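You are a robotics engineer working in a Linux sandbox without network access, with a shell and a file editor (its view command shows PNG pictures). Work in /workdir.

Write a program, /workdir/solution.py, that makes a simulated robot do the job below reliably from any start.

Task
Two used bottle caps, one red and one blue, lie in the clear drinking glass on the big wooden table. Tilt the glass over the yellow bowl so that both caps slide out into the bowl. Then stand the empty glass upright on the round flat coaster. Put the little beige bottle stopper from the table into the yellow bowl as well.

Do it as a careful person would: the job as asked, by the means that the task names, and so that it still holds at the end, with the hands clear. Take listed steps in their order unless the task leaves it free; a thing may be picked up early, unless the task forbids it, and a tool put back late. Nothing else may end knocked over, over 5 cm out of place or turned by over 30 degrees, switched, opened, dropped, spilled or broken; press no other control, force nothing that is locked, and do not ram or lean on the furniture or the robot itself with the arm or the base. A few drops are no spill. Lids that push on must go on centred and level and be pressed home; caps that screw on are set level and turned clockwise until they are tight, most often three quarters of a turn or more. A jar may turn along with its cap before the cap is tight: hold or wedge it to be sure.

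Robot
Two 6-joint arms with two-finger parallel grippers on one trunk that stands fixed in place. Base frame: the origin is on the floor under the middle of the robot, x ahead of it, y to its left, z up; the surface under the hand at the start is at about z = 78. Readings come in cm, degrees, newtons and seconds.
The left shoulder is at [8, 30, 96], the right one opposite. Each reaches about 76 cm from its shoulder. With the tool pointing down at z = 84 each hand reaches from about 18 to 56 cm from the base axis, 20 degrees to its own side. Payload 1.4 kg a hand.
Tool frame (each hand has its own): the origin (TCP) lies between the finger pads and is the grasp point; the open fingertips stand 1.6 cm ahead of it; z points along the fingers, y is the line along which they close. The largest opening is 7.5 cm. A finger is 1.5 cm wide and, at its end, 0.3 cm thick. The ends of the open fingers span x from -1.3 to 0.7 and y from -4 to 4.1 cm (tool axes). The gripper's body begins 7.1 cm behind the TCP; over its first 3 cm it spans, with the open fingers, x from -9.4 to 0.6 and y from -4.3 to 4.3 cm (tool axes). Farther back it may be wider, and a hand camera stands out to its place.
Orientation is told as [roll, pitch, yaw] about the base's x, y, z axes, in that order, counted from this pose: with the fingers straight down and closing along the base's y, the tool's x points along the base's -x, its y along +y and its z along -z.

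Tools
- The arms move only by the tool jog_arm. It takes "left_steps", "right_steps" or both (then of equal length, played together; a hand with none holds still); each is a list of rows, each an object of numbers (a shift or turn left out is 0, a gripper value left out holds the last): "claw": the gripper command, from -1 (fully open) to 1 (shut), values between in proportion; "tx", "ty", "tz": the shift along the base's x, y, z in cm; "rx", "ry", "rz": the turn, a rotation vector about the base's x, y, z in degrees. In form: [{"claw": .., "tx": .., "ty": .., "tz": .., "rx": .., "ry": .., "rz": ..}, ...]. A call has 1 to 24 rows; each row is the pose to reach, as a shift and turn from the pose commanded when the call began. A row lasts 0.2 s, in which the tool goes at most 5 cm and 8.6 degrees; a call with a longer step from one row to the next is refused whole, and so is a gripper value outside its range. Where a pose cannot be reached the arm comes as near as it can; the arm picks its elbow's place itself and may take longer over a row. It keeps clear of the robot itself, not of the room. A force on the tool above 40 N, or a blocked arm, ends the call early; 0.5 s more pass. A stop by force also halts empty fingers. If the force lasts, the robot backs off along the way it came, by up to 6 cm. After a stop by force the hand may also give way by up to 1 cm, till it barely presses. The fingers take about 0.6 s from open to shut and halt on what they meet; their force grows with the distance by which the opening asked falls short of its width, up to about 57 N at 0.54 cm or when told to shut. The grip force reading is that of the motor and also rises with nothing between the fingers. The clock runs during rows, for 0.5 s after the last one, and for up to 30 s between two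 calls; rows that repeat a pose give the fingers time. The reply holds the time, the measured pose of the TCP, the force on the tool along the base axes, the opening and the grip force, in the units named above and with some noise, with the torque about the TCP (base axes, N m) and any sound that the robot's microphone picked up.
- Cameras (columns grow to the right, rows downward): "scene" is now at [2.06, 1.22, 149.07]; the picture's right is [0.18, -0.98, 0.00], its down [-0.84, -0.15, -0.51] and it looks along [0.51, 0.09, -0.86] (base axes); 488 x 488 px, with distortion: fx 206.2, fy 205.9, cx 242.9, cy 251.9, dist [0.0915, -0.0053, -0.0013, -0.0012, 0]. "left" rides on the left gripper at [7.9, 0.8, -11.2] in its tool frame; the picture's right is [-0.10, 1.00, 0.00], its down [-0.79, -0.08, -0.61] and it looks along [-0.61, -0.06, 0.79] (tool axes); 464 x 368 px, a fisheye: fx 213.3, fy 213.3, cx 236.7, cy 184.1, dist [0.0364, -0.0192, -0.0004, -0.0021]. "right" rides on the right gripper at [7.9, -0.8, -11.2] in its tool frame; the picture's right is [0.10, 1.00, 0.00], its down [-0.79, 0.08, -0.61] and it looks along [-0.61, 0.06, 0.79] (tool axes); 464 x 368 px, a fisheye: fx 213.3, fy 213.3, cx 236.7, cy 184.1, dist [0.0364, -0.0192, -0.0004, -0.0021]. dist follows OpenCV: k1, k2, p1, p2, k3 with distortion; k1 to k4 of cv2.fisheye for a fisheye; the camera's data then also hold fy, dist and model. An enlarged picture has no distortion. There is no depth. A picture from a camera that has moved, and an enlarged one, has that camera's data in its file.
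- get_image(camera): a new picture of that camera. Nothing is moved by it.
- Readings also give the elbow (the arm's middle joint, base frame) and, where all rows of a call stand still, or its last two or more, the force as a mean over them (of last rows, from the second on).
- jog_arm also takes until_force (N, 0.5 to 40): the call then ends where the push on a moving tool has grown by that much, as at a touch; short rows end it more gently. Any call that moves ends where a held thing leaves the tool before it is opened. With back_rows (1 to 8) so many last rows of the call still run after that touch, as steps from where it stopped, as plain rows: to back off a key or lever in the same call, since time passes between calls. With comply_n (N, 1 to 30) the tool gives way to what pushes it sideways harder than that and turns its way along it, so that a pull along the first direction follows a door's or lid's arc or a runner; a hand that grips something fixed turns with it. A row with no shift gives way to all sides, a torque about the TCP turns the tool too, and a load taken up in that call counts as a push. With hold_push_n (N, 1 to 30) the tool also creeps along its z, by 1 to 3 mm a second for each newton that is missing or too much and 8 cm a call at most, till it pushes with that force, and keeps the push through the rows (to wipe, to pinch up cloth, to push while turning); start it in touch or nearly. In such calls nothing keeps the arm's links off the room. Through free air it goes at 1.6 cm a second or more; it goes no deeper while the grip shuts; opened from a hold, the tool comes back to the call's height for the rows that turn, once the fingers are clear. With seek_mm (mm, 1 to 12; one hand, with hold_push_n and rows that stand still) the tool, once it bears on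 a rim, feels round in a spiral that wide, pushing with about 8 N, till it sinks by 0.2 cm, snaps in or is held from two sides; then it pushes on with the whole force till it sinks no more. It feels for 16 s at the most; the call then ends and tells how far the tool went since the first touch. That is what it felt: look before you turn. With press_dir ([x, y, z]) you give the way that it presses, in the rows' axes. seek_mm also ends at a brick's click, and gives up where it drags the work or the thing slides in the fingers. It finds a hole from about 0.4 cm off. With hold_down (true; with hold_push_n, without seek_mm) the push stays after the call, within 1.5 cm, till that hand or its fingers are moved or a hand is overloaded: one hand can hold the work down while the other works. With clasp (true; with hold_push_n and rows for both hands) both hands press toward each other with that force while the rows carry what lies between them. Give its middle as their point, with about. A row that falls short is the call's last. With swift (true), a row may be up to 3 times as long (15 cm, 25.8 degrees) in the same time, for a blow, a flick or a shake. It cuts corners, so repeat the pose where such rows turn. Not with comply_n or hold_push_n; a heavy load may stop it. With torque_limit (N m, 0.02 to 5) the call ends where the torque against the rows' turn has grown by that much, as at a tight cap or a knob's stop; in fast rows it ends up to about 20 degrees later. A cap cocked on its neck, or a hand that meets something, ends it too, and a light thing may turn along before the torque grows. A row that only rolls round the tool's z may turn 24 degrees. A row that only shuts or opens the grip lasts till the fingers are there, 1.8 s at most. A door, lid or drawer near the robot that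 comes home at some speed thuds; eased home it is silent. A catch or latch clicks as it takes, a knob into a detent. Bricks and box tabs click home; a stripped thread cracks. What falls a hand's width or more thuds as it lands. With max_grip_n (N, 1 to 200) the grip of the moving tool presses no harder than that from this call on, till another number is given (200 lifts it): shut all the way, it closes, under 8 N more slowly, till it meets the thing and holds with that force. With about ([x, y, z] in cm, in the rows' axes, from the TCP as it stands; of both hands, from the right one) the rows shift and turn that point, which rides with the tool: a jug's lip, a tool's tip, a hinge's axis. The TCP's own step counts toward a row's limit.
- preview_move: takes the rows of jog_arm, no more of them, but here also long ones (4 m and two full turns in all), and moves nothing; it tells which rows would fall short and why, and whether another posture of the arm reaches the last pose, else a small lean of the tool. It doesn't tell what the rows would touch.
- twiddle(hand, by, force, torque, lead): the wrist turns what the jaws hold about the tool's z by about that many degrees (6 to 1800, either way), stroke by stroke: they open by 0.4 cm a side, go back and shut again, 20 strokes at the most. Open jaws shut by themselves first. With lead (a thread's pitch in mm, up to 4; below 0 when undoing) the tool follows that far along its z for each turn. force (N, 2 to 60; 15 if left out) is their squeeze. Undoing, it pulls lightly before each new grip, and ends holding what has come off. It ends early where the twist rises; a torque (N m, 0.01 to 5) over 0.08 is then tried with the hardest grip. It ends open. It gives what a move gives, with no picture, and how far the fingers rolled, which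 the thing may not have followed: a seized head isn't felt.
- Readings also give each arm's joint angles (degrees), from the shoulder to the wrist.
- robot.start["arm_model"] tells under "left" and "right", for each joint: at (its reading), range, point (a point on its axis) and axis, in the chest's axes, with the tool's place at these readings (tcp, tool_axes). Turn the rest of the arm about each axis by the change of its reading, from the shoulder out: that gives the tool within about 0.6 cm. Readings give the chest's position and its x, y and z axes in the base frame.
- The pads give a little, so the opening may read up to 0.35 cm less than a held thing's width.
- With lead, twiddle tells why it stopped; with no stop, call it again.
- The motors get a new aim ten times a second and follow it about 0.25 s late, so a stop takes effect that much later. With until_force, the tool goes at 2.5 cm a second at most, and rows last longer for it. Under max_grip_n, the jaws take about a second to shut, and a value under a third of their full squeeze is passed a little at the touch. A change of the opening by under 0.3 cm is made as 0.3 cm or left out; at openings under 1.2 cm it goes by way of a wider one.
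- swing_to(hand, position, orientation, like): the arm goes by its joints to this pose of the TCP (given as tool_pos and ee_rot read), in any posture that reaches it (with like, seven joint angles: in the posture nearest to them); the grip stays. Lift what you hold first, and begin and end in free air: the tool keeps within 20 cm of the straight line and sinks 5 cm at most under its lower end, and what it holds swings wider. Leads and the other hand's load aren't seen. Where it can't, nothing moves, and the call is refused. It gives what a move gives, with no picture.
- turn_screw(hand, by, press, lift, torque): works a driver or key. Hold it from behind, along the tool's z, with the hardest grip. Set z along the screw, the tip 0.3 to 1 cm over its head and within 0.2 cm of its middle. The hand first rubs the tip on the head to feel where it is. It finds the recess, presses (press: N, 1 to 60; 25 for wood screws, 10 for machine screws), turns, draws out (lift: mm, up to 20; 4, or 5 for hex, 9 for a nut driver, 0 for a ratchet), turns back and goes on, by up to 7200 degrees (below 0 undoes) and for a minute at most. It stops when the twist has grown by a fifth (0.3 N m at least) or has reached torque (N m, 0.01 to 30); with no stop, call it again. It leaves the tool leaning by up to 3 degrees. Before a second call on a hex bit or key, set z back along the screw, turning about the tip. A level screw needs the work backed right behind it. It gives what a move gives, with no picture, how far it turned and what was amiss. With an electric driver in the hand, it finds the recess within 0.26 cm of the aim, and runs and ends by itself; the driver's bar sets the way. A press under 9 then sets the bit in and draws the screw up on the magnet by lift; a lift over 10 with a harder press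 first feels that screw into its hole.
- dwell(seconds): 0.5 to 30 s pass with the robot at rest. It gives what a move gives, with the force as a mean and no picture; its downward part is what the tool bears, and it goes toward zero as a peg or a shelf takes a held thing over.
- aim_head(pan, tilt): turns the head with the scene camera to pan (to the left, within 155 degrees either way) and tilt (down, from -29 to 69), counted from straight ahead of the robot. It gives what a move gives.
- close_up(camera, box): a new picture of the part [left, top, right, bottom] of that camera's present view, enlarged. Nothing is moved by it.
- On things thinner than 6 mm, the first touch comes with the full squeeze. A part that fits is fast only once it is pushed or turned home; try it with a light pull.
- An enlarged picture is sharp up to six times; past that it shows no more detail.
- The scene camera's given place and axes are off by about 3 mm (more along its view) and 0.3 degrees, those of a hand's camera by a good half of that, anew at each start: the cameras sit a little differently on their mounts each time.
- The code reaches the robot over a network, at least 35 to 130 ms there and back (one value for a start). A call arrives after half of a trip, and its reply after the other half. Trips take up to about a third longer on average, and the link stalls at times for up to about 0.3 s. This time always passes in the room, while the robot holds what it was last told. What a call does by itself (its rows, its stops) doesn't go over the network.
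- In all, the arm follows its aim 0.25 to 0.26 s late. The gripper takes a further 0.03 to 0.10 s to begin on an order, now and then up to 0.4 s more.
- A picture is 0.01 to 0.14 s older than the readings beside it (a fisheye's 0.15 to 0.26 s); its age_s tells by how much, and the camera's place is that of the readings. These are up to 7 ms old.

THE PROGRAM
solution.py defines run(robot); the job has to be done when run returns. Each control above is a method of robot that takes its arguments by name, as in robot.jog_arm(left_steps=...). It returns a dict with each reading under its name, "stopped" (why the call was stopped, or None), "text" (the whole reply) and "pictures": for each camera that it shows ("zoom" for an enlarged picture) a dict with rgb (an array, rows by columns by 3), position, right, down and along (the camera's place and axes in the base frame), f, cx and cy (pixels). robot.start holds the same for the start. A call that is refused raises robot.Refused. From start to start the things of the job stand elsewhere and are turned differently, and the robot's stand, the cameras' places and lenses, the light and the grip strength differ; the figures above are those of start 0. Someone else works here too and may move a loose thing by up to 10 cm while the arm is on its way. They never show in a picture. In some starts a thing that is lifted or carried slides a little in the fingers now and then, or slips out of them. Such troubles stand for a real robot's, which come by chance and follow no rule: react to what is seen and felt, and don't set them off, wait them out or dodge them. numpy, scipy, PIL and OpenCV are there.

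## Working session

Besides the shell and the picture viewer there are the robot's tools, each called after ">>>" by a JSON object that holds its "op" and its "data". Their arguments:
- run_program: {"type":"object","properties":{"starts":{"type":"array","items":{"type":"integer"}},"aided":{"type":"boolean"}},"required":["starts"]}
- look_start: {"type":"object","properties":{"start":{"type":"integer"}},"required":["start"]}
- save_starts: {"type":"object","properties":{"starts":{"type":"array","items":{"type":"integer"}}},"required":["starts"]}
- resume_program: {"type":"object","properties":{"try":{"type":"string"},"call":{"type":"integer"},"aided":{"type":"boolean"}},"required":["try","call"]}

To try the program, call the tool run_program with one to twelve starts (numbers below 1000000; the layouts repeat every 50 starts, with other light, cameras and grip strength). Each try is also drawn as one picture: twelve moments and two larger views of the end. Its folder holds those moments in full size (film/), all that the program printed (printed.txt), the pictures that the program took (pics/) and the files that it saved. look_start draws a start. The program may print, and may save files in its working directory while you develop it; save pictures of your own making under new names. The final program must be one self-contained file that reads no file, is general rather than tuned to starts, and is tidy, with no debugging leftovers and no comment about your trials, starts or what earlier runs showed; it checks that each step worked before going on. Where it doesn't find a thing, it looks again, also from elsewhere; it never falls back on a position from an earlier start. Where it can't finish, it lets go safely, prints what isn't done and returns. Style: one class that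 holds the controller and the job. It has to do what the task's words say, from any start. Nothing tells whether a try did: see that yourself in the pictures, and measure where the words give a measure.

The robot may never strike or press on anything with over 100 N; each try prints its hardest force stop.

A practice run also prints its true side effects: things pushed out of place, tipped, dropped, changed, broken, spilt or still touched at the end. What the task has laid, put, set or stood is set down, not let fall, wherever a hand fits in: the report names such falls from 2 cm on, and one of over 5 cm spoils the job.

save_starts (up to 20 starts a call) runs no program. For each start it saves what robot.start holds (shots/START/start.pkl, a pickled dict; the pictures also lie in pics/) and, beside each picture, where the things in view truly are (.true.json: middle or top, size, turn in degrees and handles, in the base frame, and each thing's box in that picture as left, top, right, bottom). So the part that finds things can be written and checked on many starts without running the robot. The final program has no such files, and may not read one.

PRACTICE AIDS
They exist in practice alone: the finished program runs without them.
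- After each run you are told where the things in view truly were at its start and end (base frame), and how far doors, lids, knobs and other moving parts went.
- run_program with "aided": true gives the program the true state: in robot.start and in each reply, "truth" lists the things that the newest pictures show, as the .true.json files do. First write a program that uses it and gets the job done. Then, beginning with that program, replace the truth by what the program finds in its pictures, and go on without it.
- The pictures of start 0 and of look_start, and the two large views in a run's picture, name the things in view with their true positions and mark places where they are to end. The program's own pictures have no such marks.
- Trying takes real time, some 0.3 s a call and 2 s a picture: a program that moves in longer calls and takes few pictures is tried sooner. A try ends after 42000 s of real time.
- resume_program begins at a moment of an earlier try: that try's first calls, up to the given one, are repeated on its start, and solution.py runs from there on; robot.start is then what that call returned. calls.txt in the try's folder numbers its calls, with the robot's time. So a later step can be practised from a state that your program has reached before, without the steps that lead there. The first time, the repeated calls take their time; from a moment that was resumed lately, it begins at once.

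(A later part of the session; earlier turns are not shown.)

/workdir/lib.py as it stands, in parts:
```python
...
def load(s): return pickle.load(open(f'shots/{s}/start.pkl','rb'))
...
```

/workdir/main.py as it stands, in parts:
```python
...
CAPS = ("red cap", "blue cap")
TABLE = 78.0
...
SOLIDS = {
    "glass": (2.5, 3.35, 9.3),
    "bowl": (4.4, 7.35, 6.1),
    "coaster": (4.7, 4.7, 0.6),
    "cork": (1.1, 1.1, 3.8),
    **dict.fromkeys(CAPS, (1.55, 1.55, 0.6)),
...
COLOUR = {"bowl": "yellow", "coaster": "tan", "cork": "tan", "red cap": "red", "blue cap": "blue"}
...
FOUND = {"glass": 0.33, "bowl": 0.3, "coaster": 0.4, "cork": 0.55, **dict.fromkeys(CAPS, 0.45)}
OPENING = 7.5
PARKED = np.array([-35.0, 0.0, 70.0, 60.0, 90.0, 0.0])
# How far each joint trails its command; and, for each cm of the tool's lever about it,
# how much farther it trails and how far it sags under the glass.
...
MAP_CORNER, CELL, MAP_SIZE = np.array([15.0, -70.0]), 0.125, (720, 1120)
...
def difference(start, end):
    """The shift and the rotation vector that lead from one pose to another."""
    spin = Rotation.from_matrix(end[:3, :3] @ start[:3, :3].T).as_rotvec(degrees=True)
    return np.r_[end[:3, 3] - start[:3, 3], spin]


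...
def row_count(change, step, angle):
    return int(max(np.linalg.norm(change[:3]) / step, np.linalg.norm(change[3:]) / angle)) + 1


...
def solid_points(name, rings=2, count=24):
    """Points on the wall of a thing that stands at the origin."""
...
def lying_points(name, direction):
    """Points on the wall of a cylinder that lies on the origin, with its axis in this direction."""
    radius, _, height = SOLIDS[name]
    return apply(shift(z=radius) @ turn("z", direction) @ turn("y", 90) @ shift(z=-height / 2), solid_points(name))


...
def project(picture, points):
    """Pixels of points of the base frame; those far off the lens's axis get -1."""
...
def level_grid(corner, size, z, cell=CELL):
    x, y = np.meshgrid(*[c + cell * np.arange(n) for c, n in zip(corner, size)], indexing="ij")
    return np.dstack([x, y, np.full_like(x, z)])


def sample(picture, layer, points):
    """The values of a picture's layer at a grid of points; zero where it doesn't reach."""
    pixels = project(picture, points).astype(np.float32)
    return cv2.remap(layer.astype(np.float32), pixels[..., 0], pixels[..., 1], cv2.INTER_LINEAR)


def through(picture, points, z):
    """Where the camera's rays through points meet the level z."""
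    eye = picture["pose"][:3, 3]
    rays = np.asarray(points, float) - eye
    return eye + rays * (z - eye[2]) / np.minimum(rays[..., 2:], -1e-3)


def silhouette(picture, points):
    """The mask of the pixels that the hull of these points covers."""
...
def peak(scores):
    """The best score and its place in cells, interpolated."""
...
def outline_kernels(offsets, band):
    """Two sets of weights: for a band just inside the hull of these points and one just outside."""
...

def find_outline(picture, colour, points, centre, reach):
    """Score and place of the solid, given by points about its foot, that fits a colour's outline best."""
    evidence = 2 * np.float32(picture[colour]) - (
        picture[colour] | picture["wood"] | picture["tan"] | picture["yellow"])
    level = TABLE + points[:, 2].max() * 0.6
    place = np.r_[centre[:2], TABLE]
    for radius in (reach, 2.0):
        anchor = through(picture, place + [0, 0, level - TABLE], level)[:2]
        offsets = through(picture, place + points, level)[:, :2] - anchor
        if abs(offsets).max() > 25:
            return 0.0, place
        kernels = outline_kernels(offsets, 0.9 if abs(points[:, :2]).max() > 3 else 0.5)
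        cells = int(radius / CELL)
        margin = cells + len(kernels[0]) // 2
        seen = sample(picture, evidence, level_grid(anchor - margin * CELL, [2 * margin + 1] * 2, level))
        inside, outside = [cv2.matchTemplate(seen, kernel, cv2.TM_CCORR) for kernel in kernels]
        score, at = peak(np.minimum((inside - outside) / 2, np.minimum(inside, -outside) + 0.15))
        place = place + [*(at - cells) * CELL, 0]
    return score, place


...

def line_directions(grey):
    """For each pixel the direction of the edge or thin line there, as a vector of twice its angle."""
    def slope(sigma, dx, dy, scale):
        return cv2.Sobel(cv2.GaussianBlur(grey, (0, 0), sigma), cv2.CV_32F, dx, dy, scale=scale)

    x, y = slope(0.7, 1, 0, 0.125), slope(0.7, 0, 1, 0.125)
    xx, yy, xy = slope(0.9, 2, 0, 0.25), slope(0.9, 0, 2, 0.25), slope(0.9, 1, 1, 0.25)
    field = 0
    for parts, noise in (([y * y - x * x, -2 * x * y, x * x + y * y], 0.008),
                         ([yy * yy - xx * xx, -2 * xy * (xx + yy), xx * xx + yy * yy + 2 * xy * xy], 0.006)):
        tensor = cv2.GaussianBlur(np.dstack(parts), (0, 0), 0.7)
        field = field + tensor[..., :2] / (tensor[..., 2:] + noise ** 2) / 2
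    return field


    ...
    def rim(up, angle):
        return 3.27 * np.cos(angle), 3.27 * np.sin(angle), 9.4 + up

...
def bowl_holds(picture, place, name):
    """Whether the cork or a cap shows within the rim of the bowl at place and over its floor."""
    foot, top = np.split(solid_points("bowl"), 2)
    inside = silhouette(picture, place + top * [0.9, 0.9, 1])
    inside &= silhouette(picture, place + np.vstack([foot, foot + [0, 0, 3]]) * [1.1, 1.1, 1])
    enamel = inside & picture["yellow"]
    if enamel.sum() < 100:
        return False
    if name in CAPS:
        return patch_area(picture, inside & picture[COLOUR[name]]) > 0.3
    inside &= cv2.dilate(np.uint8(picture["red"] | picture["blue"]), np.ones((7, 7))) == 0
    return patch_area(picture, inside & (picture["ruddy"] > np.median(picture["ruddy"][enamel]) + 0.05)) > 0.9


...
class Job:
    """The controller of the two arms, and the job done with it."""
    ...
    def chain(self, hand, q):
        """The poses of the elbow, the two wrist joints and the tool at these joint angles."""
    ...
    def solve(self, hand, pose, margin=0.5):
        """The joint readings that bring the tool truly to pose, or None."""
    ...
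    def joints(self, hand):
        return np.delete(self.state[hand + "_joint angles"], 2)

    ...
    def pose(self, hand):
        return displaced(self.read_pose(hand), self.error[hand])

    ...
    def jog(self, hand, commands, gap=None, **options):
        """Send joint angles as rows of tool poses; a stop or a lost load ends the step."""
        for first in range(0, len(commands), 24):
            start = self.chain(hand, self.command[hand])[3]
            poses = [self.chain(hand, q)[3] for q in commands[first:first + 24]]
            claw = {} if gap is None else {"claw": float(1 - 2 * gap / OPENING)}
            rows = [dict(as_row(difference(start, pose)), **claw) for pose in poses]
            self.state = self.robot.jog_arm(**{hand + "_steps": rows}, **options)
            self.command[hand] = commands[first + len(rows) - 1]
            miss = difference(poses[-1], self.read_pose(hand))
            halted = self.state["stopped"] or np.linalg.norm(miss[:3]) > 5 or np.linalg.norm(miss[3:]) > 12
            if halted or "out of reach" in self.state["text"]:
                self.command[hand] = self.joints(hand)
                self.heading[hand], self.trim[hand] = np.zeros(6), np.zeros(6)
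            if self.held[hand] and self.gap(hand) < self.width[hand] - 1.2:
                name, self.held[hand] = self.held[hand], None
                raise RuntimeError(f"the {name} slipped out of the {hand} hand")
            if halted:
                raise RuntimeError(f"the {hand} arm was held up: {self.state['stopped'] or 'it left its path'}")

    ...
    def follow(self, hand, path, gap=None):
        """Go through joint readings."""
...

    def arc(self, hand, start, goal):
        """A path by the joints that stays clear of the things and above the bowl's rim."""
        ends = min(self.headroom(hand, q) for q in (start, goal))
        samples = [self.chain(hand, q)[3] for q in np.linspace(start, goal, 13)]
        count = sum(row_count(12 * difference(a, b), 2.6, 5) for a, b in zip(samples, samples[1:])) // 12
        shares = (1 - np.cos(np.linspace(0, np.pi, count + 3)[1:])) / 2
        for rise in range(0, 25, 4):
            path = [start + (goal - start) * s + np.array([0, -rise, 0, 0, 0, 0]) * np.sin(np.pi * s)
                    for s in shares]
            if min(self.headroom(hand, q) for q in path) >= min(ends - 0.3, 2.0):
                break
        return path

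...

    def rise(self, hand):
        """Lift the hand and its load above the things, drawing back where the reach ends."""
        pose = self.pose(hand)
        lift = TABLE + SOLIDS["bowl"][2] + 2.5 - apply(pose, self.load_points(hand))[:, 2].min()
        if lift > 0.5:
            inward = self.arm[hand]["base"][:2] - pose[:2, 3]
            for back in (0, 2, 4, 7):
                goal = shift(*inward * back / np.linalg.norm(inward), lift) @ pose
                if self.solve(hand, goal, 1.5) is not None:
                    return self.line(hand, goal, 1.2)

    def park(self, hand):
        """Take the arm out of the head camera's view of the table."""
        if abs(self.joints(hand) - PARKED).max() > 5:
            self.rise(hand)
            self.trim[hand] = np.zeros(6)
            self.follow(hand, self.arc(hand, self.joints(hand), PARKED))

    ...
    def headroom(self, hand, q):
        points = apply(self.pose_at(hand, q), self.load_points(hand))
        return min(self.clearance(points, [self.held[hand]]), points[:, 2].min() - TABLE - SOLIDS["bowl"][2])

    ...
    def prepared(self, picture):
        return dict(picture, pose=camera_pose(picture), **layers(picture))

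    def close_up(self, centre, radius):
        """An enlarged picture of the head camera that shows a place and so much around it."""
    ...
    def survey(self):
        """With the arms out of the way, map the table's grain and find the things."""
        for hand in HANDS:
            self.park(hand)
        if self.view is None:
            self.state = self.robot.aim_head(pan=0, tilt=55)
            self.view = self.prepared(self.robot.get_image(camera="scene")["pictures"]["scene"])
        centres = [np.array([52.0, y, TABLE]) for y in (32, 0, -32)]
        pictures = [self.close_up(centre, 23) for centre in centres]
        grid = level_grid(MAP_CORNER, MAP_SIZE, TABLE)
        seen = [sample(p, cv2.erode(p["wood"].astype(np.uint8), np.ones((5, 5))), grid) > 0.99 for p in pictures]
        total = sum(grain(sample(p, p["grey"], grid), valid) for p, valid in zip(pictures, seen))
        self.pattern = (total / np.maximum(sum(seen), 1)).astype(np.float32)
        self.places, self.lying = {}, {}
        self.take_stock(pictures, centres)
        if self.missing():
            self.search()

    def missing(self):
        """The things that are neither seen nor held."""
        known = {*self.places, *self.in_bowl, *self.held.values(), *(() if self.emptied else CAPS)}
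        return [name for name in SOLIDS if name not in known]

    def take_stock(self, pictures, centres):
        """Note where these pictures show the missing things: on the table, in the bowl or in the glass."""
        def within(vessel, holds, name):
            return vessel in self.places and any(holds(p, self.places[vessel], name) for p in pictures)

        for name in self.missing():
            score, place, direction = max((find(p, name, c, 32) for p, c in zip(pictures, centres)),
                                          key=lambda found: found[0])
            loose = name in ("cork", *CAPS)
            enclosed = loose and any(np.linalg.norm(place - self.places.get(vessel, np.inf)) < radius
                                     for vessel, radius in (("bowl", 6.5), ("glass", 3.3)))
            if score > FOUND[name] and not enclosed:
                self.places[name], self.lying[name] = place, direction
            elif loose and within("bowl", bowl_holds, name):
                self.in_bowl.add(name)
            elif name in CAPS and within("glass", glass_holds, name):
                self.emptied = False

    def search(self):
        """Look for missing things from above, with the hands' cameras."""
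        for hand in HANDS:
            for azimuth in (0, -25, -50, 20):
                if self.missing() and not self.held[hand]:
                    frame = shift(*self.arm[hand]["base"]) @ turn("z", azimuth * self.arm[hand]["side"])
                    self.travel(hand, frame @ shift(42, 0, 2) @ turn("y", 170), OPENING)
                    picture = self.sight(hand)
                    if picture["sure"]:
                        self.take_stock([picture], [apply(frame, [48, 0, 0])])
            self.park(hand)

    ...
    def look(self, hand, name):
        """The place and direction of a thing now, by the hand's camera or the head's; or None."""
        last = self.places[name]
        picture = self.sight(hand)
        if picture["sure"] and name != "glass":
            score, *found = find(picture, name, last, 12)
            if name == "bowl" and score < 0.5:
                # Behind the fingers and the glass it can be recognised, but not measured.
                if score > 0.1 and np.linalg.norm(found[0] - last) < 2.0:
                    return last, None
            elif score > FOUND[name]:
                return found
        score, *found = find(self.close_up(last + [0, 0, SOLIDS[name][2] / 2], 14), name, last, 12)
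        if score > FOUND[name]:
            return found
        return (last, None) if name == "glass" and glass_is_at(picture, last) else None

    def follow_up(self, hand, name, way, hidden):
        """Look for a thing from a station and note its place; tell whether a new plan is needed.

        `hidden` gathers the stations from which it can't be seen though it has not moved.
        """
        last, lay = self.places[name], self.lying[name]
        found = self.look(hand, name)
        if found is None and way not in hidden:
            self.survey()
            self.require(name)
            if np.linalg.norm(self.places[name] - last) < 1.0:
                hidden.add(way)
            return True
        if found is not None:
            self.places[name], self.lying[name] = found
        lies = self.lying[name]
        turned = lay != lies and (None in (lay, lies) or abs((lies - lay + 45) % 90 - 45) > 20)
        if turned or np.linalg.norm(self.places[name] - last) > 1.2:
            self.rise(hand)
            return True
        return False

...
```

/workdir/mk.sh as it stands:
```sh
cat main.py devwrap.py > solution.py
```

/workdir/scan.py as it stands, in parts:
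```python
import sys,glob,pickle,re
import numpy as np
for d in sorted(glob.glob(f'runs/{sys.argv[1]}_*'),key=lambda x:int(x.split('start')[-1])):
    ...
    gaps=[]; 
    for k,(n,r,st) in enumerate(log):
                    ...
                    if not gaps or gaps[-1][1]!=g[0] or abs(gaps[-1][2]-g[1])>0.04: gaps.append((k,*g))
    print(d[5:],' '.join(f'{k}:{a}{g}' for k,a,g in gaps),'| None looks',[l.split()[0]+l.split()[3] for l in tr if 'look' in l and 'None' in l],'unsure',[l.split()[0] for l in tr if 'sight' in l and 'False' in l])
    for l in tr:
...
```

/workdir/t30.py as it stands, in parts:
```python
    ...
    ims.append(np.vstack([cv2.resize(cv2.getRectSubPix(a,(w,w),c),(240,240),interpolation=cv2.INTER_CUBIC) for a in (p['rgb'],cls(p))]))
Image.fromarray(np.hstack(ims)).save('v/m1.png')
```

```bash
cd /workdir && cp main.py main_v4.py && cat > edit4.py <<'E'
s=open('main.py').read()
def rep(a,b):
    global s
    assert s.count(a)==1,(s.count(a),a)
    s=s.replace(a,b)
def between(a,b,new):
    global s
    i=s.index(a); j=s.index(b,i); s=s[:i]+new+s[j:]
between('def find_outline(','def line_directions(','''def outline_scores(picture, colour, points, centre, reach):
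    """How well a solid, given by points about its foot, fits a colour's outline at the cells around a centre."""
    evidence = 2 * np.float32(picture[colour]) - (
        picture[colour] | picture["wood"] | picture["tan"] | picture["yellow"])
    level, cells = TABLE + points[:, 2].max() * 0.6, int(reach / CELL)
    offsets = through(picture, np.r_[centre[:2], TABLE] + points, level)[:, :2] - centre[:2]
    if abs(offsets).max() > 25:
        return np.zeros((2 * cells + 1,) * 2, np.float32)
    kernels = outline_kernels(offsets, 0.9 if abs(points[:, :2]).max() > 3 else 0.5)
    margin = cells + len(kernels[0]) // 2
    seen = sample(picture, evidence, level_grid(centre[:2] - margin * CELL, [2 * margin + 1] * 2, level))
    inside, outside = [cv2.matchTemplate(seen, kernel, cv2.TM_CCORR) for kernel in kernels]
    return np.minimum((inside - outside) / 2, np.minimum(inside, -outside) + 0.15)


def rim_scores(picture, centre, reach):
    """How well the thin dark ring of a standing glass's rim shows at the cells around a centre."""
    _, radius, height = SOLIDS["glass"]
    cells, half = int(reach / CELL), int(radius / CELL) + 4
    grid = level_grid(centre[:2] - (cells + half) * CELL, [2 * (cells + half) + 1] * 2, TABLE + height)
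    grey = sample(picture, picture["grey"], grid)
    dark = cv2.morphologyEx(grey, cv2.MORPH_BLACKHAT, cv2.getStructuringElement(cv2.MORPH_ELLIPSE, (7, 7)))
    off = abs(np.hypot(*np.mgrid[-half:half + 1, -half:half + 1]) * CELL - (radius - 0.11))
    ring, beside = np.exp(-(off / 0.1) ** 2), np.exp(-((off - 0.42) / 0.1) ** 2)
    kernel = (ring / ring.sum() - beside / beside.sum()).astype(np.float32)
    return cv2.matchTemplate(np.clip(dark / 0.35, 0, 1), kernel, cv2.TM_CCORR)


def best_place(scores, centre):
    """The best of the scores around a centre, and its place on the table."""
    score, at = peak(scores)
    return score, np.r_[centre[:2] + (at - len(scores) // 2) * CELL, TABLE]


def find(picture, name, centre, reach, lying=False, taken=()):
    """Score (1 for a perfect fit), place and direction of a thing; the direction is None unless it lies.

    In doubt the thing is taken to lie or stand as `lying` says. It is not sought in the
    circles (middle, radius) that are `taken`.
    """
    if name == "glass":
        return (*best_place(rim_scores(picture, centre, reach), centre), None)
    shapes = {None: solid_points(name)}
    if name == "cork":
        shapes.update({direction: lying_points(name, direction) for direction in range(0, 180, 15)})
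    rough = outline_scores(picture, COLOUR[name], shapes[None], centre, reach)
    cells = level_grid(centre[:2] - len(rough) // 2 * CELL, rough.shape, TABLE)
    fits, taken = [], list(taken)
    for _ in range(3):
        while taken:
            middle, radius = taken.pop()
            rough[np.linalg.norm(cells - middle, axis=2) < radius] = 0
        spot = best_place(rough, centre)[1]
        fits += [(*best_place(outline_scores(picture, COLOUR[name], points, spot, 2.5), spot), direction)
                 for direction, points in shapes.items()]
        taken.append((spot, 3.0))
    return max(fits, key=lambda fit: fit[0] + 0.15 * ((fit[2] is not None) == lying))


''')
between('        for name in self.missing():\n            score, place','            elif loose and within','''        for name in self.missing():
            loose = name in ("cork", *CAPS)
            taken = [(self.places[vessel], radius) for vessel, radius in (("bowl", 6.5), ("glass", 3.3))
                     if loose and vessel in self.places]
            score, place, direction = max((find(p, name, c, 32, taken=taken) for p, c in zip(pictures, centres)),
                                          key=lambda found: found[0])
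            if score > FOUND[name] and all(np.linalg.norm(place - middle) > radius for middle, radius in taken):
                self.places[name], self.lying[name] = place, direction
''')
between('''            for azimuth in (0, -25, -50, 20):''','''            self.park(hand)

    def sight''','''            for azimuth in (0, 25, 50, -20):
                if self.missing() and not self.held[hand]:
                    self.swing(hand, np.r_[azimuth, LOOKOUT])
                    picture = self.sight(hand)
                    if picture["sure"]:
                        self.take_stock([picture], [self.pose(hand)[:3, 3]])
''')
rep('''PARKED = np.array([-35.0, 0.0, 70.0, 60.0, 90.0, 0.0])
''','''# Joint angles out of the head camera's way; and, without the first, high over the table.
PARKED = np.array([-35.0, 0.0, 70.0, 60.0, 90.0, 0.0])
LOOKOUT = np.array([35.0, 50.0, 80.0, 90.0, 0.0])
''')
between('    def arc(self','    def rise(self','''    def swing(self, hand, goal, gap=None):
        """Go to joint readings on an arc that stays clear of the things and above the bowl's rim."""
        start = self.joints(hand)
        ends = min(self.headroom(hand, q) for q in (start, goal))
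        samples = [self.chain(hand, q)[3] for q in np.linspace(start, goal, 13)]
        count = sum(row_count(12 * difference(a, b), 2.6, 5) for a, b in zip(samples, samples[1:])) // 12
        shares = (1 - np.cos(np.linspace(0, np.pi, count + 3)[1:])) / 2
        for rise in range(0, 25, 4):
            path = [start + (goal - start) * s + np.array([0, -rise, 0, 0, 0, 0]) * np.sin(np.pi * s)
                    for s in shares]
            if min(self.headroom(hand, q) for q in path) >= min(ends - 0.3, 2.0):
                break
        self.trim[hand] = np.zeros(6)
        self.follow(hand, path, gap)

    def travel(self, hand, goal, gap=None):
        """Go by the joints to a pose in free air."""
        target = self.solve(hand, goal)
        if target is None:
            raise RuntimeError(f"a pose is out of the {hand} arm's reach")
        self.swing(hand, target, gap)

''')
rep('''            self.trim[hand] = np.zeros(6)
            self.follow(hand, self.arc(hand, self.joints(hand), PARKED))
''','''            self.swing(hand, PARKED)
''')
between('''        last = self.places[name]
        picture = self.sight(hand)''','''        return (last, None) if name == "glass"''','''        last, lay = self.places[name], self.lying[name]
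        picture = self.sight(hand)
        if picture["sure"] and name != "glass":
            score, place, direction = find(picture, name, last, 12, lay is not None)
            measured, recognised, near = (0.5, 0.1, 2.0) if name == "bowl" else (FOUND[name], 0.3, 0.6)
            if score > measured:
                return place, direction
            if score > recognised and np.linalg.norm(place - last) < near:
                return last, lay
        overhead = self.close_up(last + [0, 0, SOLIDS[name][2] / 2], 14)
        score, place, direction = find(overhead, name, last, 12, lay is not None)
        if score > FOUND[name]:
            return place, direction
''')
rep('''        """The place and direction of a thing now, by the hand's camera or the head's; or None."""''',
'''        """The place and direction of a thing now, by the hand's camera or the head's; or None.

        A thing that is partly hidden can't be measured, but may be recognised where it was.
        """''')
rep('''    inside = silhouette(picture, place + top * [0.9, 0.9, 1])
''','''    inside = silhouette(picture, place + top * ([1, 1, 1] if name in CAPS else [0.9, 0.9, 1]))
''')
rep('''inside & picture[COLOUR[name]]) > 0.3''','''inside & picture[COLOUR[name]]) > 0.2''')
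open('main.py','w').write(s)
E
python edit4.py && cat > t29.py <<'E'
import sys,pickle,types,glob,time
from main import *
import main
from multiprocessing import Pool
np.set_printoptions(linewidth=220,suppress=True,precision=2)
cv2.setNumThreads(1)
def one(d):
    log=pickle.load(open(d+'/log.pkl','rb')); J=Job(types.SimpleNamespace(start=log[0][1])); tag=d.split('start')[-1]
    ends=[k for k in range(2,len(log)) if all(log[j][0]=='close_up' for j in (k-2,k-1,k)) and (k+1==len(log) or log[k+1][0]!='close_up')]; out=[]
    for e in ends[:3]+ends[3:][-1:]:
        pics=[J.prepared(log[k][1]['pictures']['zoom']) for k in range(e-2,e+1)]; cs=[np.array([52.,y,78]) for y in(32,0,-32)]
        J.places={}; J.in_bowl=set(); J.emptied=True; t=time.time(); J.take_stock(pics,cs); t=time.time()-t
        if 'bowl' not in J.places: out.append('NOBOWL'); continue
        tk=[(J.places['bowl'],6.5)]+([(J.places['glass'],3.3)] if 'glass' in J.places else [])
        sc=[max(find(p,n,c,32,taken=tk)[0] for p,c in zip(pics,cs)) for n in ('cork',*CAPS)]
        out.append(f"{''.join(n[0:2] for n in J.places)}|{''.join(sorted(n[0] for n in J.in_bowl))}|{int(J.emptied)}{J.lying.get('cork') or ''} {np.array(sc)}")
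    return f'{tag} {out} {t:.1f}'
if __name__=='__main__':
    for r in Pool(4).map(one,sorted(sum([glob.glob(f'runs/{a}_*') for a in sys.argv[1:]],[]))): print(r)
E
nproc; time python t29.py 009 010
```

```text
2
10 ['glbococo||0 [0.83 0.14 0.14]', 'glbococo|br|1 [0.83 0.15 0.15]', 'glboco|bcr|1 [0.43 0.15 0.15]'] 3.2
11 ['glbococo||0 [0.84 0.14 0.14]', 'glbococo|br|1 [0.85 0.15 0.15]', 'glbococo|br|1 [0.82 0.15 0.15]'] 2.9
12 ['glbococo||0 [0.85 0.14 0.14]', 'glbococo|br|1 [0.84 0.14 0.14]', 'glboco|bcr|1 [0.41 0.14 0.14]'] 3.5
13 ['glbococo||0 [0.85 0.14 0.14]', 'glbococo|br|1 [0.84 0.15 0.15]', 'glbococo|br|1 [0.85 0.15 0.15]', 'glboco|bcr|1 [0.37 0.15 0.15]'] 3.1
14 ['glbococo||0 [0.76 0.14 0.14]', 'glbococo|br|1 [0.73 0.14 0.14]', 'glbococo|br|1 [0.73 0.14 0.14]', 'glboco|bcr|1 [0.45 0.14 0.14]'] 3.8
3 ['glbococo||0 [0.83 0.14 0.14]', 'glbococo|br|1 [0.82 0.14 0.14]', 'glboco|bcr|1 [0.45 0.14 0.14]'] 2.9
4 ['glbococo||0 [0.85 0.15 0.15]', 'glbococo|br|1 [0.85 0.14 0.14]', 'glbococo|br|1 [0.86 0.14 0.14]', 'glboco|bcr|1 [0.36 0.14 0.14]'] 3.2
5 ['glbococo||0 [0.82 0.15 0.15]', 'glbococo|br|1 [0.81 0.15 0.15]', 'glbococo|br|1 [0.81 0.15 0.15]', 'glboco|bcr|1 [0.4  0.15 0.15]'] 2.7
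6 ['glbococo||0 [0.87 0.14 0.14]', 'glbococo|br|1 [0.85 0.14 0.14]', 'glboco|bcr|1 [0.37 0.14 0.14]'] 3.1
7 ['glbococo||0 [0.84 0.14 0.14]', 'glbococo|br|1 [0.81 0.14 0.14]', 'glbococo|br|1 [0.81 0.14 0.14]', 'glboco|bcr|1 [0.44 0.14 0.14]'] 2.9
8 ['glbococo||0 [0.77 0.15 0.15]', 'glbococo|br|1 [0.77 0.14 0.14]', 'glbococo|br|1 [0.73 0.14 0.14]', 'glboco|bcr|1 [0.44 0.14 0.14]'] 3.3
9 ['glbococo||0 [0.79 0.14 0.14]', 'glbococo|br|1 [0.76 0.14 0.14]', 'glbococo|br|1 [0.76 0.14 0.14]', 'glboco|cr|1 [0.54 0.15 0.15]'] 3.4
15 ['glbococo||0 [0.84 0.15 0.15]', 'glbococo|br|1 [0.84 0.15 0.15]', 'glbococo|br|1 [0.84 0.15 0.15]', 'glboco|bc|1 [0.38 0.15 0.15]'] 3.4
16 ['glbococo||0 [0.83 0.15 0.15]', 'glbococo|br|1 [0.84 0.15 0.15]', 'glbococo|br|1 [0.83 0.15 0.15]', 'glboco|bcr|1 [0.36 0.15 0.15]'] 3.1
17 ['glbococo||0 [0.77 0.14 0.14]', 'glbococo|br|1 [0.77 0.14 0.14]', 'glbococo|br|1 [0.8  0.14 0.14]', 'glboco|bcr|1 [0.39 0.14 0.14]'] 3.5
18 ['glbococo||0 [0.85 0.15 0.15]', 'glbococo|br|1 [0.85 0.15 0.15]', 'glboco|bc|1 [0.33 0.15 0.15]'] 3.1
19 ['glbococo||0 [0.67 0.14 0.14]', 'glbococo|br|1 [0.66 0.14 0.14]', 'glboco|bcr|1 [0.43 0.14 0.14]'] 3.1
20 ['glbococo||0 [0.73 0.15 0.15]', 'glbococo|br|1 [0.72 0.14 0.14]', 'glbococo|br|1 [0.72 0.15 0.15]', 'glboco|bcr|1 [0.4  0.15 0.15]'] 2.9
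21 ['glbococo||0 [0.84 0.14 0.14]', 'glbococo|br|1 [0.83 0.14 0.14]', 'glbococo|br|1 [0.82 0.14 0.14]', 'glboco|bcr|1 [0.46 0.14 0.14]'] 2.7
22 ['glbococo||0 [0.79 0.14 0.14]', 'glbococo|br|1 [0.77 0.14 0.14]', 'glboco|bcr|1 [0.4  0.14 0.14]'] 2.0
23 ['glbococo||0 [0.82 0.15 0.15]', 'glbococo|br|1 [0.82 0.14 0.14]', 'glboco|cr|1 [0.44 0.14 0.14]'] 3.1
24 ['glbococo||0 [0.73 0.15 0.15]', 'glbococo|br|1 [0.71 0.15 0.15]', 'glbococo|br|1 [0.71 0.15 0.15]', 'glboco|bcr|1 [0.36 0.15 0.15]'] 2.3
25 ['glbococo||0 [0.83 0.14 0.14]', 'glbococo|br|1 [0.86 0.14 0.14]', 'glbococo|br|1 [0.86 0.14 0.14]', 'glboco|bcr|1 [0.31 0.15 0.15]'] 2.9
26 ['glbococo||0 [0.75 0.15 0.15]', 'glbococo|br|1 [0.74 0.15 0.15]', 'glboco|bcr|1 [0.48 0.15 0.15]'] 1.6
real	1m48.068s
user	3m19.234s
sys	0m13.882s
```

```bash
cd /workdir && cat > t33.py <<'E'
import sys,pickle,types,glob,time
from main import *
from PIL import Image
np.set_printoptions(linewidth=220,suppress=True,precision=2)
ims=[]
for d in sorted(sum([glob.glob(f'runs/{a}_*') for a in sys.argv[1:]],[])):
    log=pickle.load(open(d+'/log.pkl','rb')); J=Job(types.SimpleNamespace(start=log[0][1])); tag=d.split('start')[-1]
    if tag=='11': continue
    e=[k for k in range(2,len(log)) if all(log[j][0]=='close_up' for j in (k-2,k-1,k)) and (k+1==len(log) or log[k+1][0]!='close_up')][-1]
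    pics=[J.prepared(log[k][1]['pictures']['zoom']) for k in range(e-2,e+1)]; cs=[np.array([52.,y,78]) for y in(32,0,-32)]
    J.take_stock(pics,cs); tk=[(J.places['bowl'],6.5),(J.places['glass'],3.3)]
    f,p=max(((find(p,'cork',c,32,taken=tk),p) for p,c in zip(pics,cs)),key=lambda x:x[0][0])
    px=project(p,f[1]+[0,0,1.5]); im=cv2.resize(cv2.getRectSubPix(p['rgb'],(100,100),tuple(map(float,px))),(180,180)); cv2.circle(im,(90,90),22,(0,255,0))
    cv2.putText(im,f'{tag} {f[0]:.2f} {f[2]}',(3,14),0,0.5,(0,255,0),1); cv2.putText(im,f'{f[1][:2].round()}',(3,174),0,0.5,(0,255,0),1); ims.append(im)
while len(ims)%8: ims.append(ims[0]*0)
Image.fromarray(np.vstack([np.hstack(ims[i:i+8]) for i in range(0,len(ims),8)])).save('v/m1.png')
E
python t33.py 009 010
```

```text
(no output)
```

View /workdir/v/m1.png

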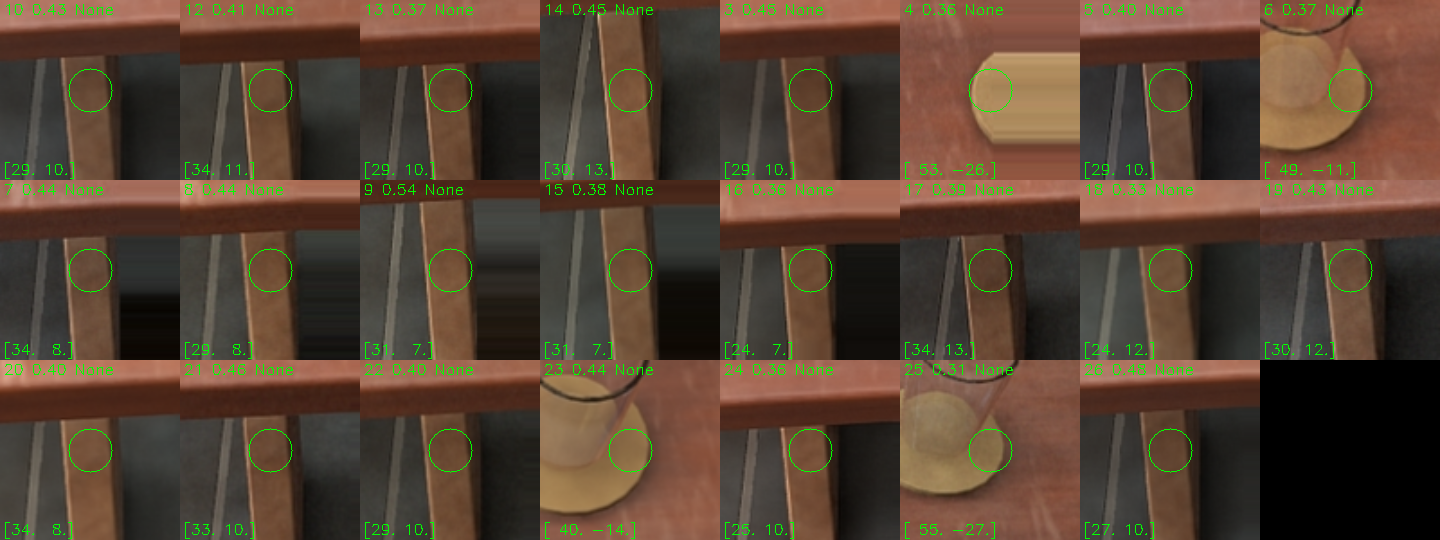

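```bash
cd /workdir && cat > edit5.py <<'E'
exec(open('edit4.py').read().split("between('def find_outline(")[0])
rep('''def line_directions(''','''def on_table(picture, place):
    """Whether the table top surrounds a place."""
    top = picture["wood"] | picture["tan"] | picture["yellow"]
    return sample(picture, top, level_grid(place[:2] - 5, (21, 21), TABLE, 0.5)).mean() > 0.7


def line_directions(''')
between('''            score, place, direction = max((find(p, name, c, 32, taken''','''            elif loose and within''','''            fits = [(*find(p, name, c, 32, taken=taken), p) for p, c in zip(pictures, centres)]
            fits = [(score, place, direction) for score, place, direction, picture in fits
                    if score > FOUND[name] and (not loose or on_table(picture, place))
                    and all(np.linalg.norm(place - middle) > radius for middle, radius in taken)]
            if fits:
                _, self.places[name], self.lying[name] = max(fits, key=lambda fit: fit[0])
''')
open('main.py','w').write(s)
E
python edit5.py && cat > t34.py <<'E'
import sys,pickle,types,glob,time
from main import *
np.set_printoptions(linewidth=220,suppress=True,precision=2)
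def ot(picture, place):
    top = picture["wood"] | picture["tan"] | picture["yellow"]
    return sample(picture, top, level_grid(place[:2] - 5, (21, 21), TABLE, 0.5)).mean()
T=[];F=[]
for d in sorted(sum([glob.glob(f'runs/{a}_*') for a in sys.argv[1:]],[])):
    log=pickle.load(open(d+'/log.pkl','rb')); J=Job(types.SimpleNamespace(start=log[0][1])); tag=d.split('start')[-1]
    es=[k for k in range(2,len(log)) if all(log[j][0]=='close_up' for j in (k-2,k-1,k)) and (k+1==len(log) or log[k+1][0]!='close_up')]
    for e in es[0],es[-1]:
        pics=[J.prepared(log[k][1]['pictures']['zoom']) for k in range(e-2,e+1)]; cs=[np.array([52.,y,78]) for y in(32,0,-32)]
        fs=[(find(p,'cork',c,32),p) for p,c in zip(pics[:2],cs)]
        if e==es[0]: T.append(max([ot(p,f[1]) for f,p in fs if f[0]>.6]))
        else: F+=[ot(p,f[1]) for f,p in fs if f[1][0]<35 and f[0]>.3]
print(np.sort(T),np.sort(F))
E
python t34.py 009 010
```

```text
[0.99 0.99 1.   1.   1.   1.   1.   1.   1.   1.   1.   1.   1.   1.   1.   1.   1.   1.   1.   1.   1.   1.   1.   1.  ] [0.32 0.32 0.32 0.37 0.37 0.39 0.43 0.44 0.45 0.45 0.46 0.46 0.46 0.46 0.46 0.47 0.47 0.47 0.48 0.48 0.48 0.48 0.48 0.48 0.49 0.49 0.49 0.5  0.5  0.5  0.51 0.51 0.51]
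```

```bash
cd /workdir && sh mk.sh && sed -i "s/if 'look' in l and 'None' in l/if 'look' in l and '-> None' in l/" scan.py && python -c "import solution"
```

```text
(no output)
```

>>> {"op": "run_program", "data": {"starts": [27,28,29,50,51,52,67,71,74,70,57,61], "aided": true}}

```text
start 27: the program ran to its end; ended at 148 s after 100 calls; force stops 0; side effects: none; picture: runs/011_start27/film.png
truly, at the start (base frame, cm): ribbed glass middle [56.0, -5.0, 82.7], turned 90.0 degrees; enamel bowl middle [71.0, 19.6, 81.1], turned -126.0 degrees; cork coaster middle [56.3, -19.6, 78.3], turned -20.0 degrees; cork middle [50.2, 13.7, 79.9], turned 94.0 degrees
truly, at the end (base frame, cm): ribbed glass middle [56.2, -20.4, 83.3], turned 78.0 degrees; enamel bowl middle [71.0, 19.6, 81.1], turned -126.0 degrees; used crown cap middle [72.6, 21.8, 78.7], turned -74.0 degrees; cork coaster middle [56.3, -19.6, 78.3], turned -20.0 degrees; cork middle [73.0, 19.0, 80.3], turned 57.0 degrees
The glass stands empty on the coaster, and the cork is in the bowl.

start 28: the program ran to its end; ended at 128 s after 87 calls; force stops 0; side effects: none; picture: runs/011_start28/film.png
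truly, at the start (base frame, cm): ribbed glass middle [46.0, 5.0, 82.7], turned 90.0 degrees; enamel bowl middle [45.3, 27.8, 81.1], turned -147.0 degrees; cork coaster middle [46.6, -8.9, 78.3], turned 53.0 degrees; cork middle [36.0, 14.6, 79.9], turned -87.0 degrees; bread cloth middle [76.1, -46.9, 86.2], its own corners [[102.3, -56.4, 78.1], [83.9, -22.1, 78.1], [51.1, -36.7, 78.1], [68.3, -71.3, 78.1]], 56% lying open; bread basket middle [76.0, -47.0, 82.6], turned 90.0 degrees
truly, at the end (base frame, cm): ribbed glass middle [46.9, -9.1, 83.3], turned 61.0 degrees; enamel bowl middle [45.3, 27.8, 81.1], turned -147.0 degrees; used crown cap middle [47.5, 28.7, 78.7], turned 43.0 degrees; used crown cap middle [44.8, 30.4, 78.7], turned 30.0 degrees; cork coaster middle [46.6, -8.9, 78.3], turned 53.0 degrees; cork middle [45.1, 27.8, 80.3], turned -63.0 degrees
The glass stands empty on the coaster, and the cork is in the bowl.

start 29: the program ran to its end; ended at 180 s after 125 calls; force stops 0; side effects: none; picture: runs/011_start29/film.png
truly, at the start (base frame, cm): ribbed glass middle [51.0, 0.0, 82.7], turned 90.0 degrees; enamel bowl middle [66.5, 29.0, 81.1], turned 66.0 degrees; cork coaster middle [46.0, -33.2, 78.3], turned -152.0 degrees; cork middle [48.0, 18.8, 79.9], turned -172.0 degrees
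truly, at the end (base frame, cm): ribbed glass middle [46.2, -33.2, 83.3], turned 51.0 degrees; enamel bowl middle [66.5, 29.0, 81.1], turned 66.0 degrees; used crown cap middle [67.6, 29.4, 78.7], turned 174.0 degrees; used crown cap middle [66.3, 26.7, 78.7], turned -27.0 degrees; cork coaster middle [46.0, -33.2, 78.3], turned -152.0 degrees; cork middle [68.1, 28.9, 80.9], turned -158.0 degrees
The glass stands empty on the coaster, and the cork is in the bowl.

start 50: the program ran to its end; ended at 190 s after 126 calls; force stops 0; side effects: none; picture: runs/011_start50/film.png
truly, at the start (base frame, cm): ribbed glass middle [51.0, 0.0, 82.7], turned 90.0 degrees; enamel bowl middle [59.2, 20.1, 81.1], turned 83.0 degrees; cork coaster middle [63.5, -20.1, 78.3], turned 62.0 degrees; cork middle [44.3, 19.3, 79.9], turned -72.0 degrees
truly, at the end (base frame, cm): ribbed glass middle [63.8, -19.8, 83.3], turned 65.0 degrees; enamel bowl middle [59.2, 20.1, 81.1], turned 83.0 degrees; used crown cap middle [60.9, 20.4, 78.7], turned 24.0 degrees; used crown cap middle [57.7, 22.4, 78.7], turned -67.0 degrees; cork coaster middle [63.5, -20.1, 78.3], turned 62.0 degrees; cork middle [57.5, 19.3, 79.5], turned -78.0 degrees
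The glass stands empty on the coaster, and the cork is in the bowl.

start 51: the program ran to its end; ended at 141 s after 90 calls; force stops 0; side effects: none; picture: runs/011_start51/film.png
truly, at the start (base frame, cm): ribbed glass middle [51.0, 0.0, 82.7], turned 90.0 degrees; enamel bowl middle [59.5, 30.0, 81.1], turned 97.0 degrees; cork coaster middle [56.7, -14.9, 78.3], turned -83.0 degrees; cork middle [44.8, 3.5, 79.9], turned -66.0 degrees
truly, at the end (base frame, cm): ribbed glass middle [57.2, -14.9, 83.3], turned 81.0 degrees; enamel bowl middle [59.5, 30.0, 81.1], turned 97.0 degrees; used crown cap middle [59.1, 28.4, 78.7], turned -30.0 degrees; used crown cap middle [56.8, 27.0, 79.5], turned -54.0 degrees; cork coaster middle [56.7, -14.9, 78.3], turned -83.0 degrees; cork middle [60.4, 31.7, 79.5], turned -31.0 degrees
The glass stands empty on the coaster, and the cork is in the bowl.

start 52: the program ran to its end; ended at 184 s after 126 calls; force stops 0; side effects: none; picture: runs/011_start52/film.png
truly, at the start (base frame, cm): ribbed glass middle [51.0, -5.0, 82.7], turned 90.0 degrees; enamel bowl middle [59.6, 27.6, 81.1], turned -115.0 degrees; cork coaster middle [47.9, -37.6, 78.3], turned 51.0 degrees; cork middle [53.0, 4.3, 79.9], turned -37.0 degrees
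truly, at the end (base frame, cm): ribbed glass middle [48.2, -37.7, 83.3], turned 35.0 degrees; enamel bowl middle [59.6, 27.6, 81.1], turned -115.0 degrees; used crown cap middle [61.3, 26.6, 78.7], turned 148.0 degrees; used crown cap middle [58.3, 25.2, 78.7], turned 101.0 degrees; cork coaster middle [47.9, -37.6, 78.3], turned 51.0 degrees; cork middle [58.2, 28.5, 79.5], turned 73.0 degrees
The glass stands empty on the coaster, and the cork is in the bowl.

start 67: the program ran to its end; ended at 174 s after 122 calls; force stops 0; side effects: none; picture: runs/011_start67/film.png
truly, at the start (base frame, cm): ribbed glass middle [56.0, 5.0, 82.7], turned 90.0 degrees; enamel bowl middle [65.6, 35.6, 81.1], turned 106.0 degrees; cork coaster middle [67.6, -10.1, 78.3], turned 140.0 degrees; cork middle [46.3, 19.8, 79.9], turned 169.0 degrees
truly, at the end (base frame, cm): ribbed glass middle [67.9, -10.4, 83.3], turned 66.0 degrees; enamel bowl middle [65.6, 35.6, 81.1], turned 106.0 degrees; used crown cap middle [67.8, 37.1, 78.7], turned -16.0 degrees; cork coaster middle [67.6, -10.1, 78.3], turned 140.0 degrees; cork middle [64.9, 33.4, 79.5], turned 113.0 degrees
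The glass stands empty on the coaster, and the cork is in the bowl.

start 71: the program ran to its end; ended at 141 s after 91 calls; force stops 0; side effects: none; picture: runs/011_start71/film.png
truly, at the start (base frame, cm): ribbed glass middle [56.0, 0.0, 82.7], turned 90.0 degrees; enamel bowl middle [67.8, 24.5, 81.1], turned 10.0 degrees; cork coaster middle [55.5, -15.7, 78.3], turned 171.0 degrees; cork middle [48.6, 15.2, 79.9], turned -64.0 degrees
truly, at the end (base frame, cm): ribbed glass middle [55.8, -16.0, 83.3], turned 78.0 degrees; enamel bowl middle [67.8, 24.5, 81.1], turned 10.0 degrees; used crown cap middle [69.5, 24.8, 78.7], turned 167.0 degrees; used crown cap middle [66.9, 22.7, 78.7], turned -72.0 degrees; cork coaster middle [55.5, -15.7, 78.3], turned 171.0 degrees; cork middle [69.4, 24.4, 80.9], turned -50.0 degrees
The glass stands empty on the coaster, and the cork is in the bowl.

start 74: the program ran to its end; ended at 136 s after 91 calls; force stops 0; side effects: none; picture: runs/011_start74/film.png
truly, at the start (base frame, cm): ribbed glass middle [46.0, 0.0, 82.7], turned 90.0 degrees; enamel bowl middle [42.5, 24.3, 81.1], turned -101.0 degrees; cork coaster middle [37.9, -18.5, 78.3], turned 2.0 degrees; cork middle [41.5, 13.2, 79.9], turned 5.0 degrees; bread cloth middle [76.1, -51.9, 86.2], its own corners [[102.3, -61.4, 78.1], [83.9, -27.1, 78.1], [51.1, -41.7, 78.1], [68.3, -76.3, 78.1]], 56% lying open; bread basket middle [76.0, -52.0, 82.6], turned 90.0 degrees
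truly, at the end (base frame, cm): ribbed glass middle [37.7, -18.9, 83.3], turned 68.0 degrees; enamel bowl middle [42.5, 24.3, 81.1], turned -101.0 degrees; used crown cap middle [44.9, 25.4, 78.7], turned -9.0 degrees; used crown cap middle [41.9, 24.8, 78.7], turned -118.0 degrees; cork coaster middle [37.9, -18.5, 78.3], turned 2.0 degrees; cork middle [42.5, 24.3, 80.9], turned 87.0 degrees
The glass stands empty on the coaster, and the cork is in the bowl.

start 70: the program ran to its end; ended at 192 s after 136 calls; force stops 0; side effects: none; picture: runs/011_start70/film.png
truly, at the start (base frame, cm): ribbed glass middle [56.0, -5.0, 82.7], turned 90.0 degrees; enamel bowl middle [67.7, 27.0, 81.1], turned 9.0 degrees; cork coaster middle [52.2, -35.0, 78.3], turned -8.0 degrees; cork middle [48.3, 14.6, 79.9], turned 82.0 degrees
truly, at the end (base frame, cm): ribbed glass middle [52.8, -35.1, 83.3], turned 52.0 degrees; enamel bowl middle [67.7, 27.0, 81.1], turned 9.0 degrees; used crown cap middle [68.0, 29.6, 78.7], turned 48.0 degrees; used crown cap middle [68.9, 24.7, 78.7], turned 146.0 degrees; cork coaster middle [52.2, -35.0, 78.3], turned -8.0 degrees; cork middle [65.7, 27.6, 79.5], turned 64.0 degrees
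The glass stands empty on the coaster, and the cork is in the bowl.

start 57: the program ran to its end; ended at 194 s after 131 calls; force stops 0; side effects: none; picture: runs/011_start57/film.png
truly, at the start (base frame, cm): ribbed glass middle [56.0, -5.0, 82.7], turned 90.0 degrees; enamel bowl middle [72.5, 22.2, 81.1], turned 119.0 degrees; cork coaster middle [49.2, -27.2, 78.3], turned 28.0 degrees; cork middle [49.6, -5.4, 79.9], turned -62.0 degrees
truly, at the end (base frame, cm): ribbed glass middle [49.5, -27.0, 83.3], turned 16.0 degrees; enamel bowl middle [72.5, 22.2, 81.1], turned 119.0 degrees; used crown cap middle [71.6, 23.9, 78.7], turned 40.0 degrees; used crown cap middle [74.8, 22.8, 78.7], turned -67.0 degrees; cork coaster middle [49.2, -27.2, 78.3], turned 28.0 degrees; cork middle [71.5, 21.2, 79.5], turned -84.0 degrees
The glass stands empty on the coaster, and the cork is in the bowl.

start 61: the program ran to its end; ended at 189 s after 130 calls; force stops 0; side effects: none; picture: runs/011_start61/film.png
truly, at the start (base frame, cm): ribbed glass middle [51.0, 0.0, 82.7], turned 90.0 degrees; enamel bowl middle [61.9, 33.2, 81.1], turned -6.0 degrees; cork coaster middle [43.9, -30.1, 78.3], turned 35.0 degrees; cork middle [43.8, -4.5, 79.9], turned -179.0 degrees
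truly, at the end (base frame, cm): ribbed glass middle [44.0, -30.1, 83.3], turned 87.0 degrees; enamel bowl middle [61.9, 33.2, 81.1], turned -6.0 degrees; used crown cap middle [62.0, 35.4, 78.7], turned 133.0 degrees; used crown cap middle [59.3, 33.7, 78.7], turned -90.0 degrees; cork coaster middle [43.9, -30.1, 78.3], turned 35.0 degrees; cork middle [61.3, 31.5, 79.5], turned 166.0 degrees
The glass stands empty on the coaster, and the cork is in the bowl.
```

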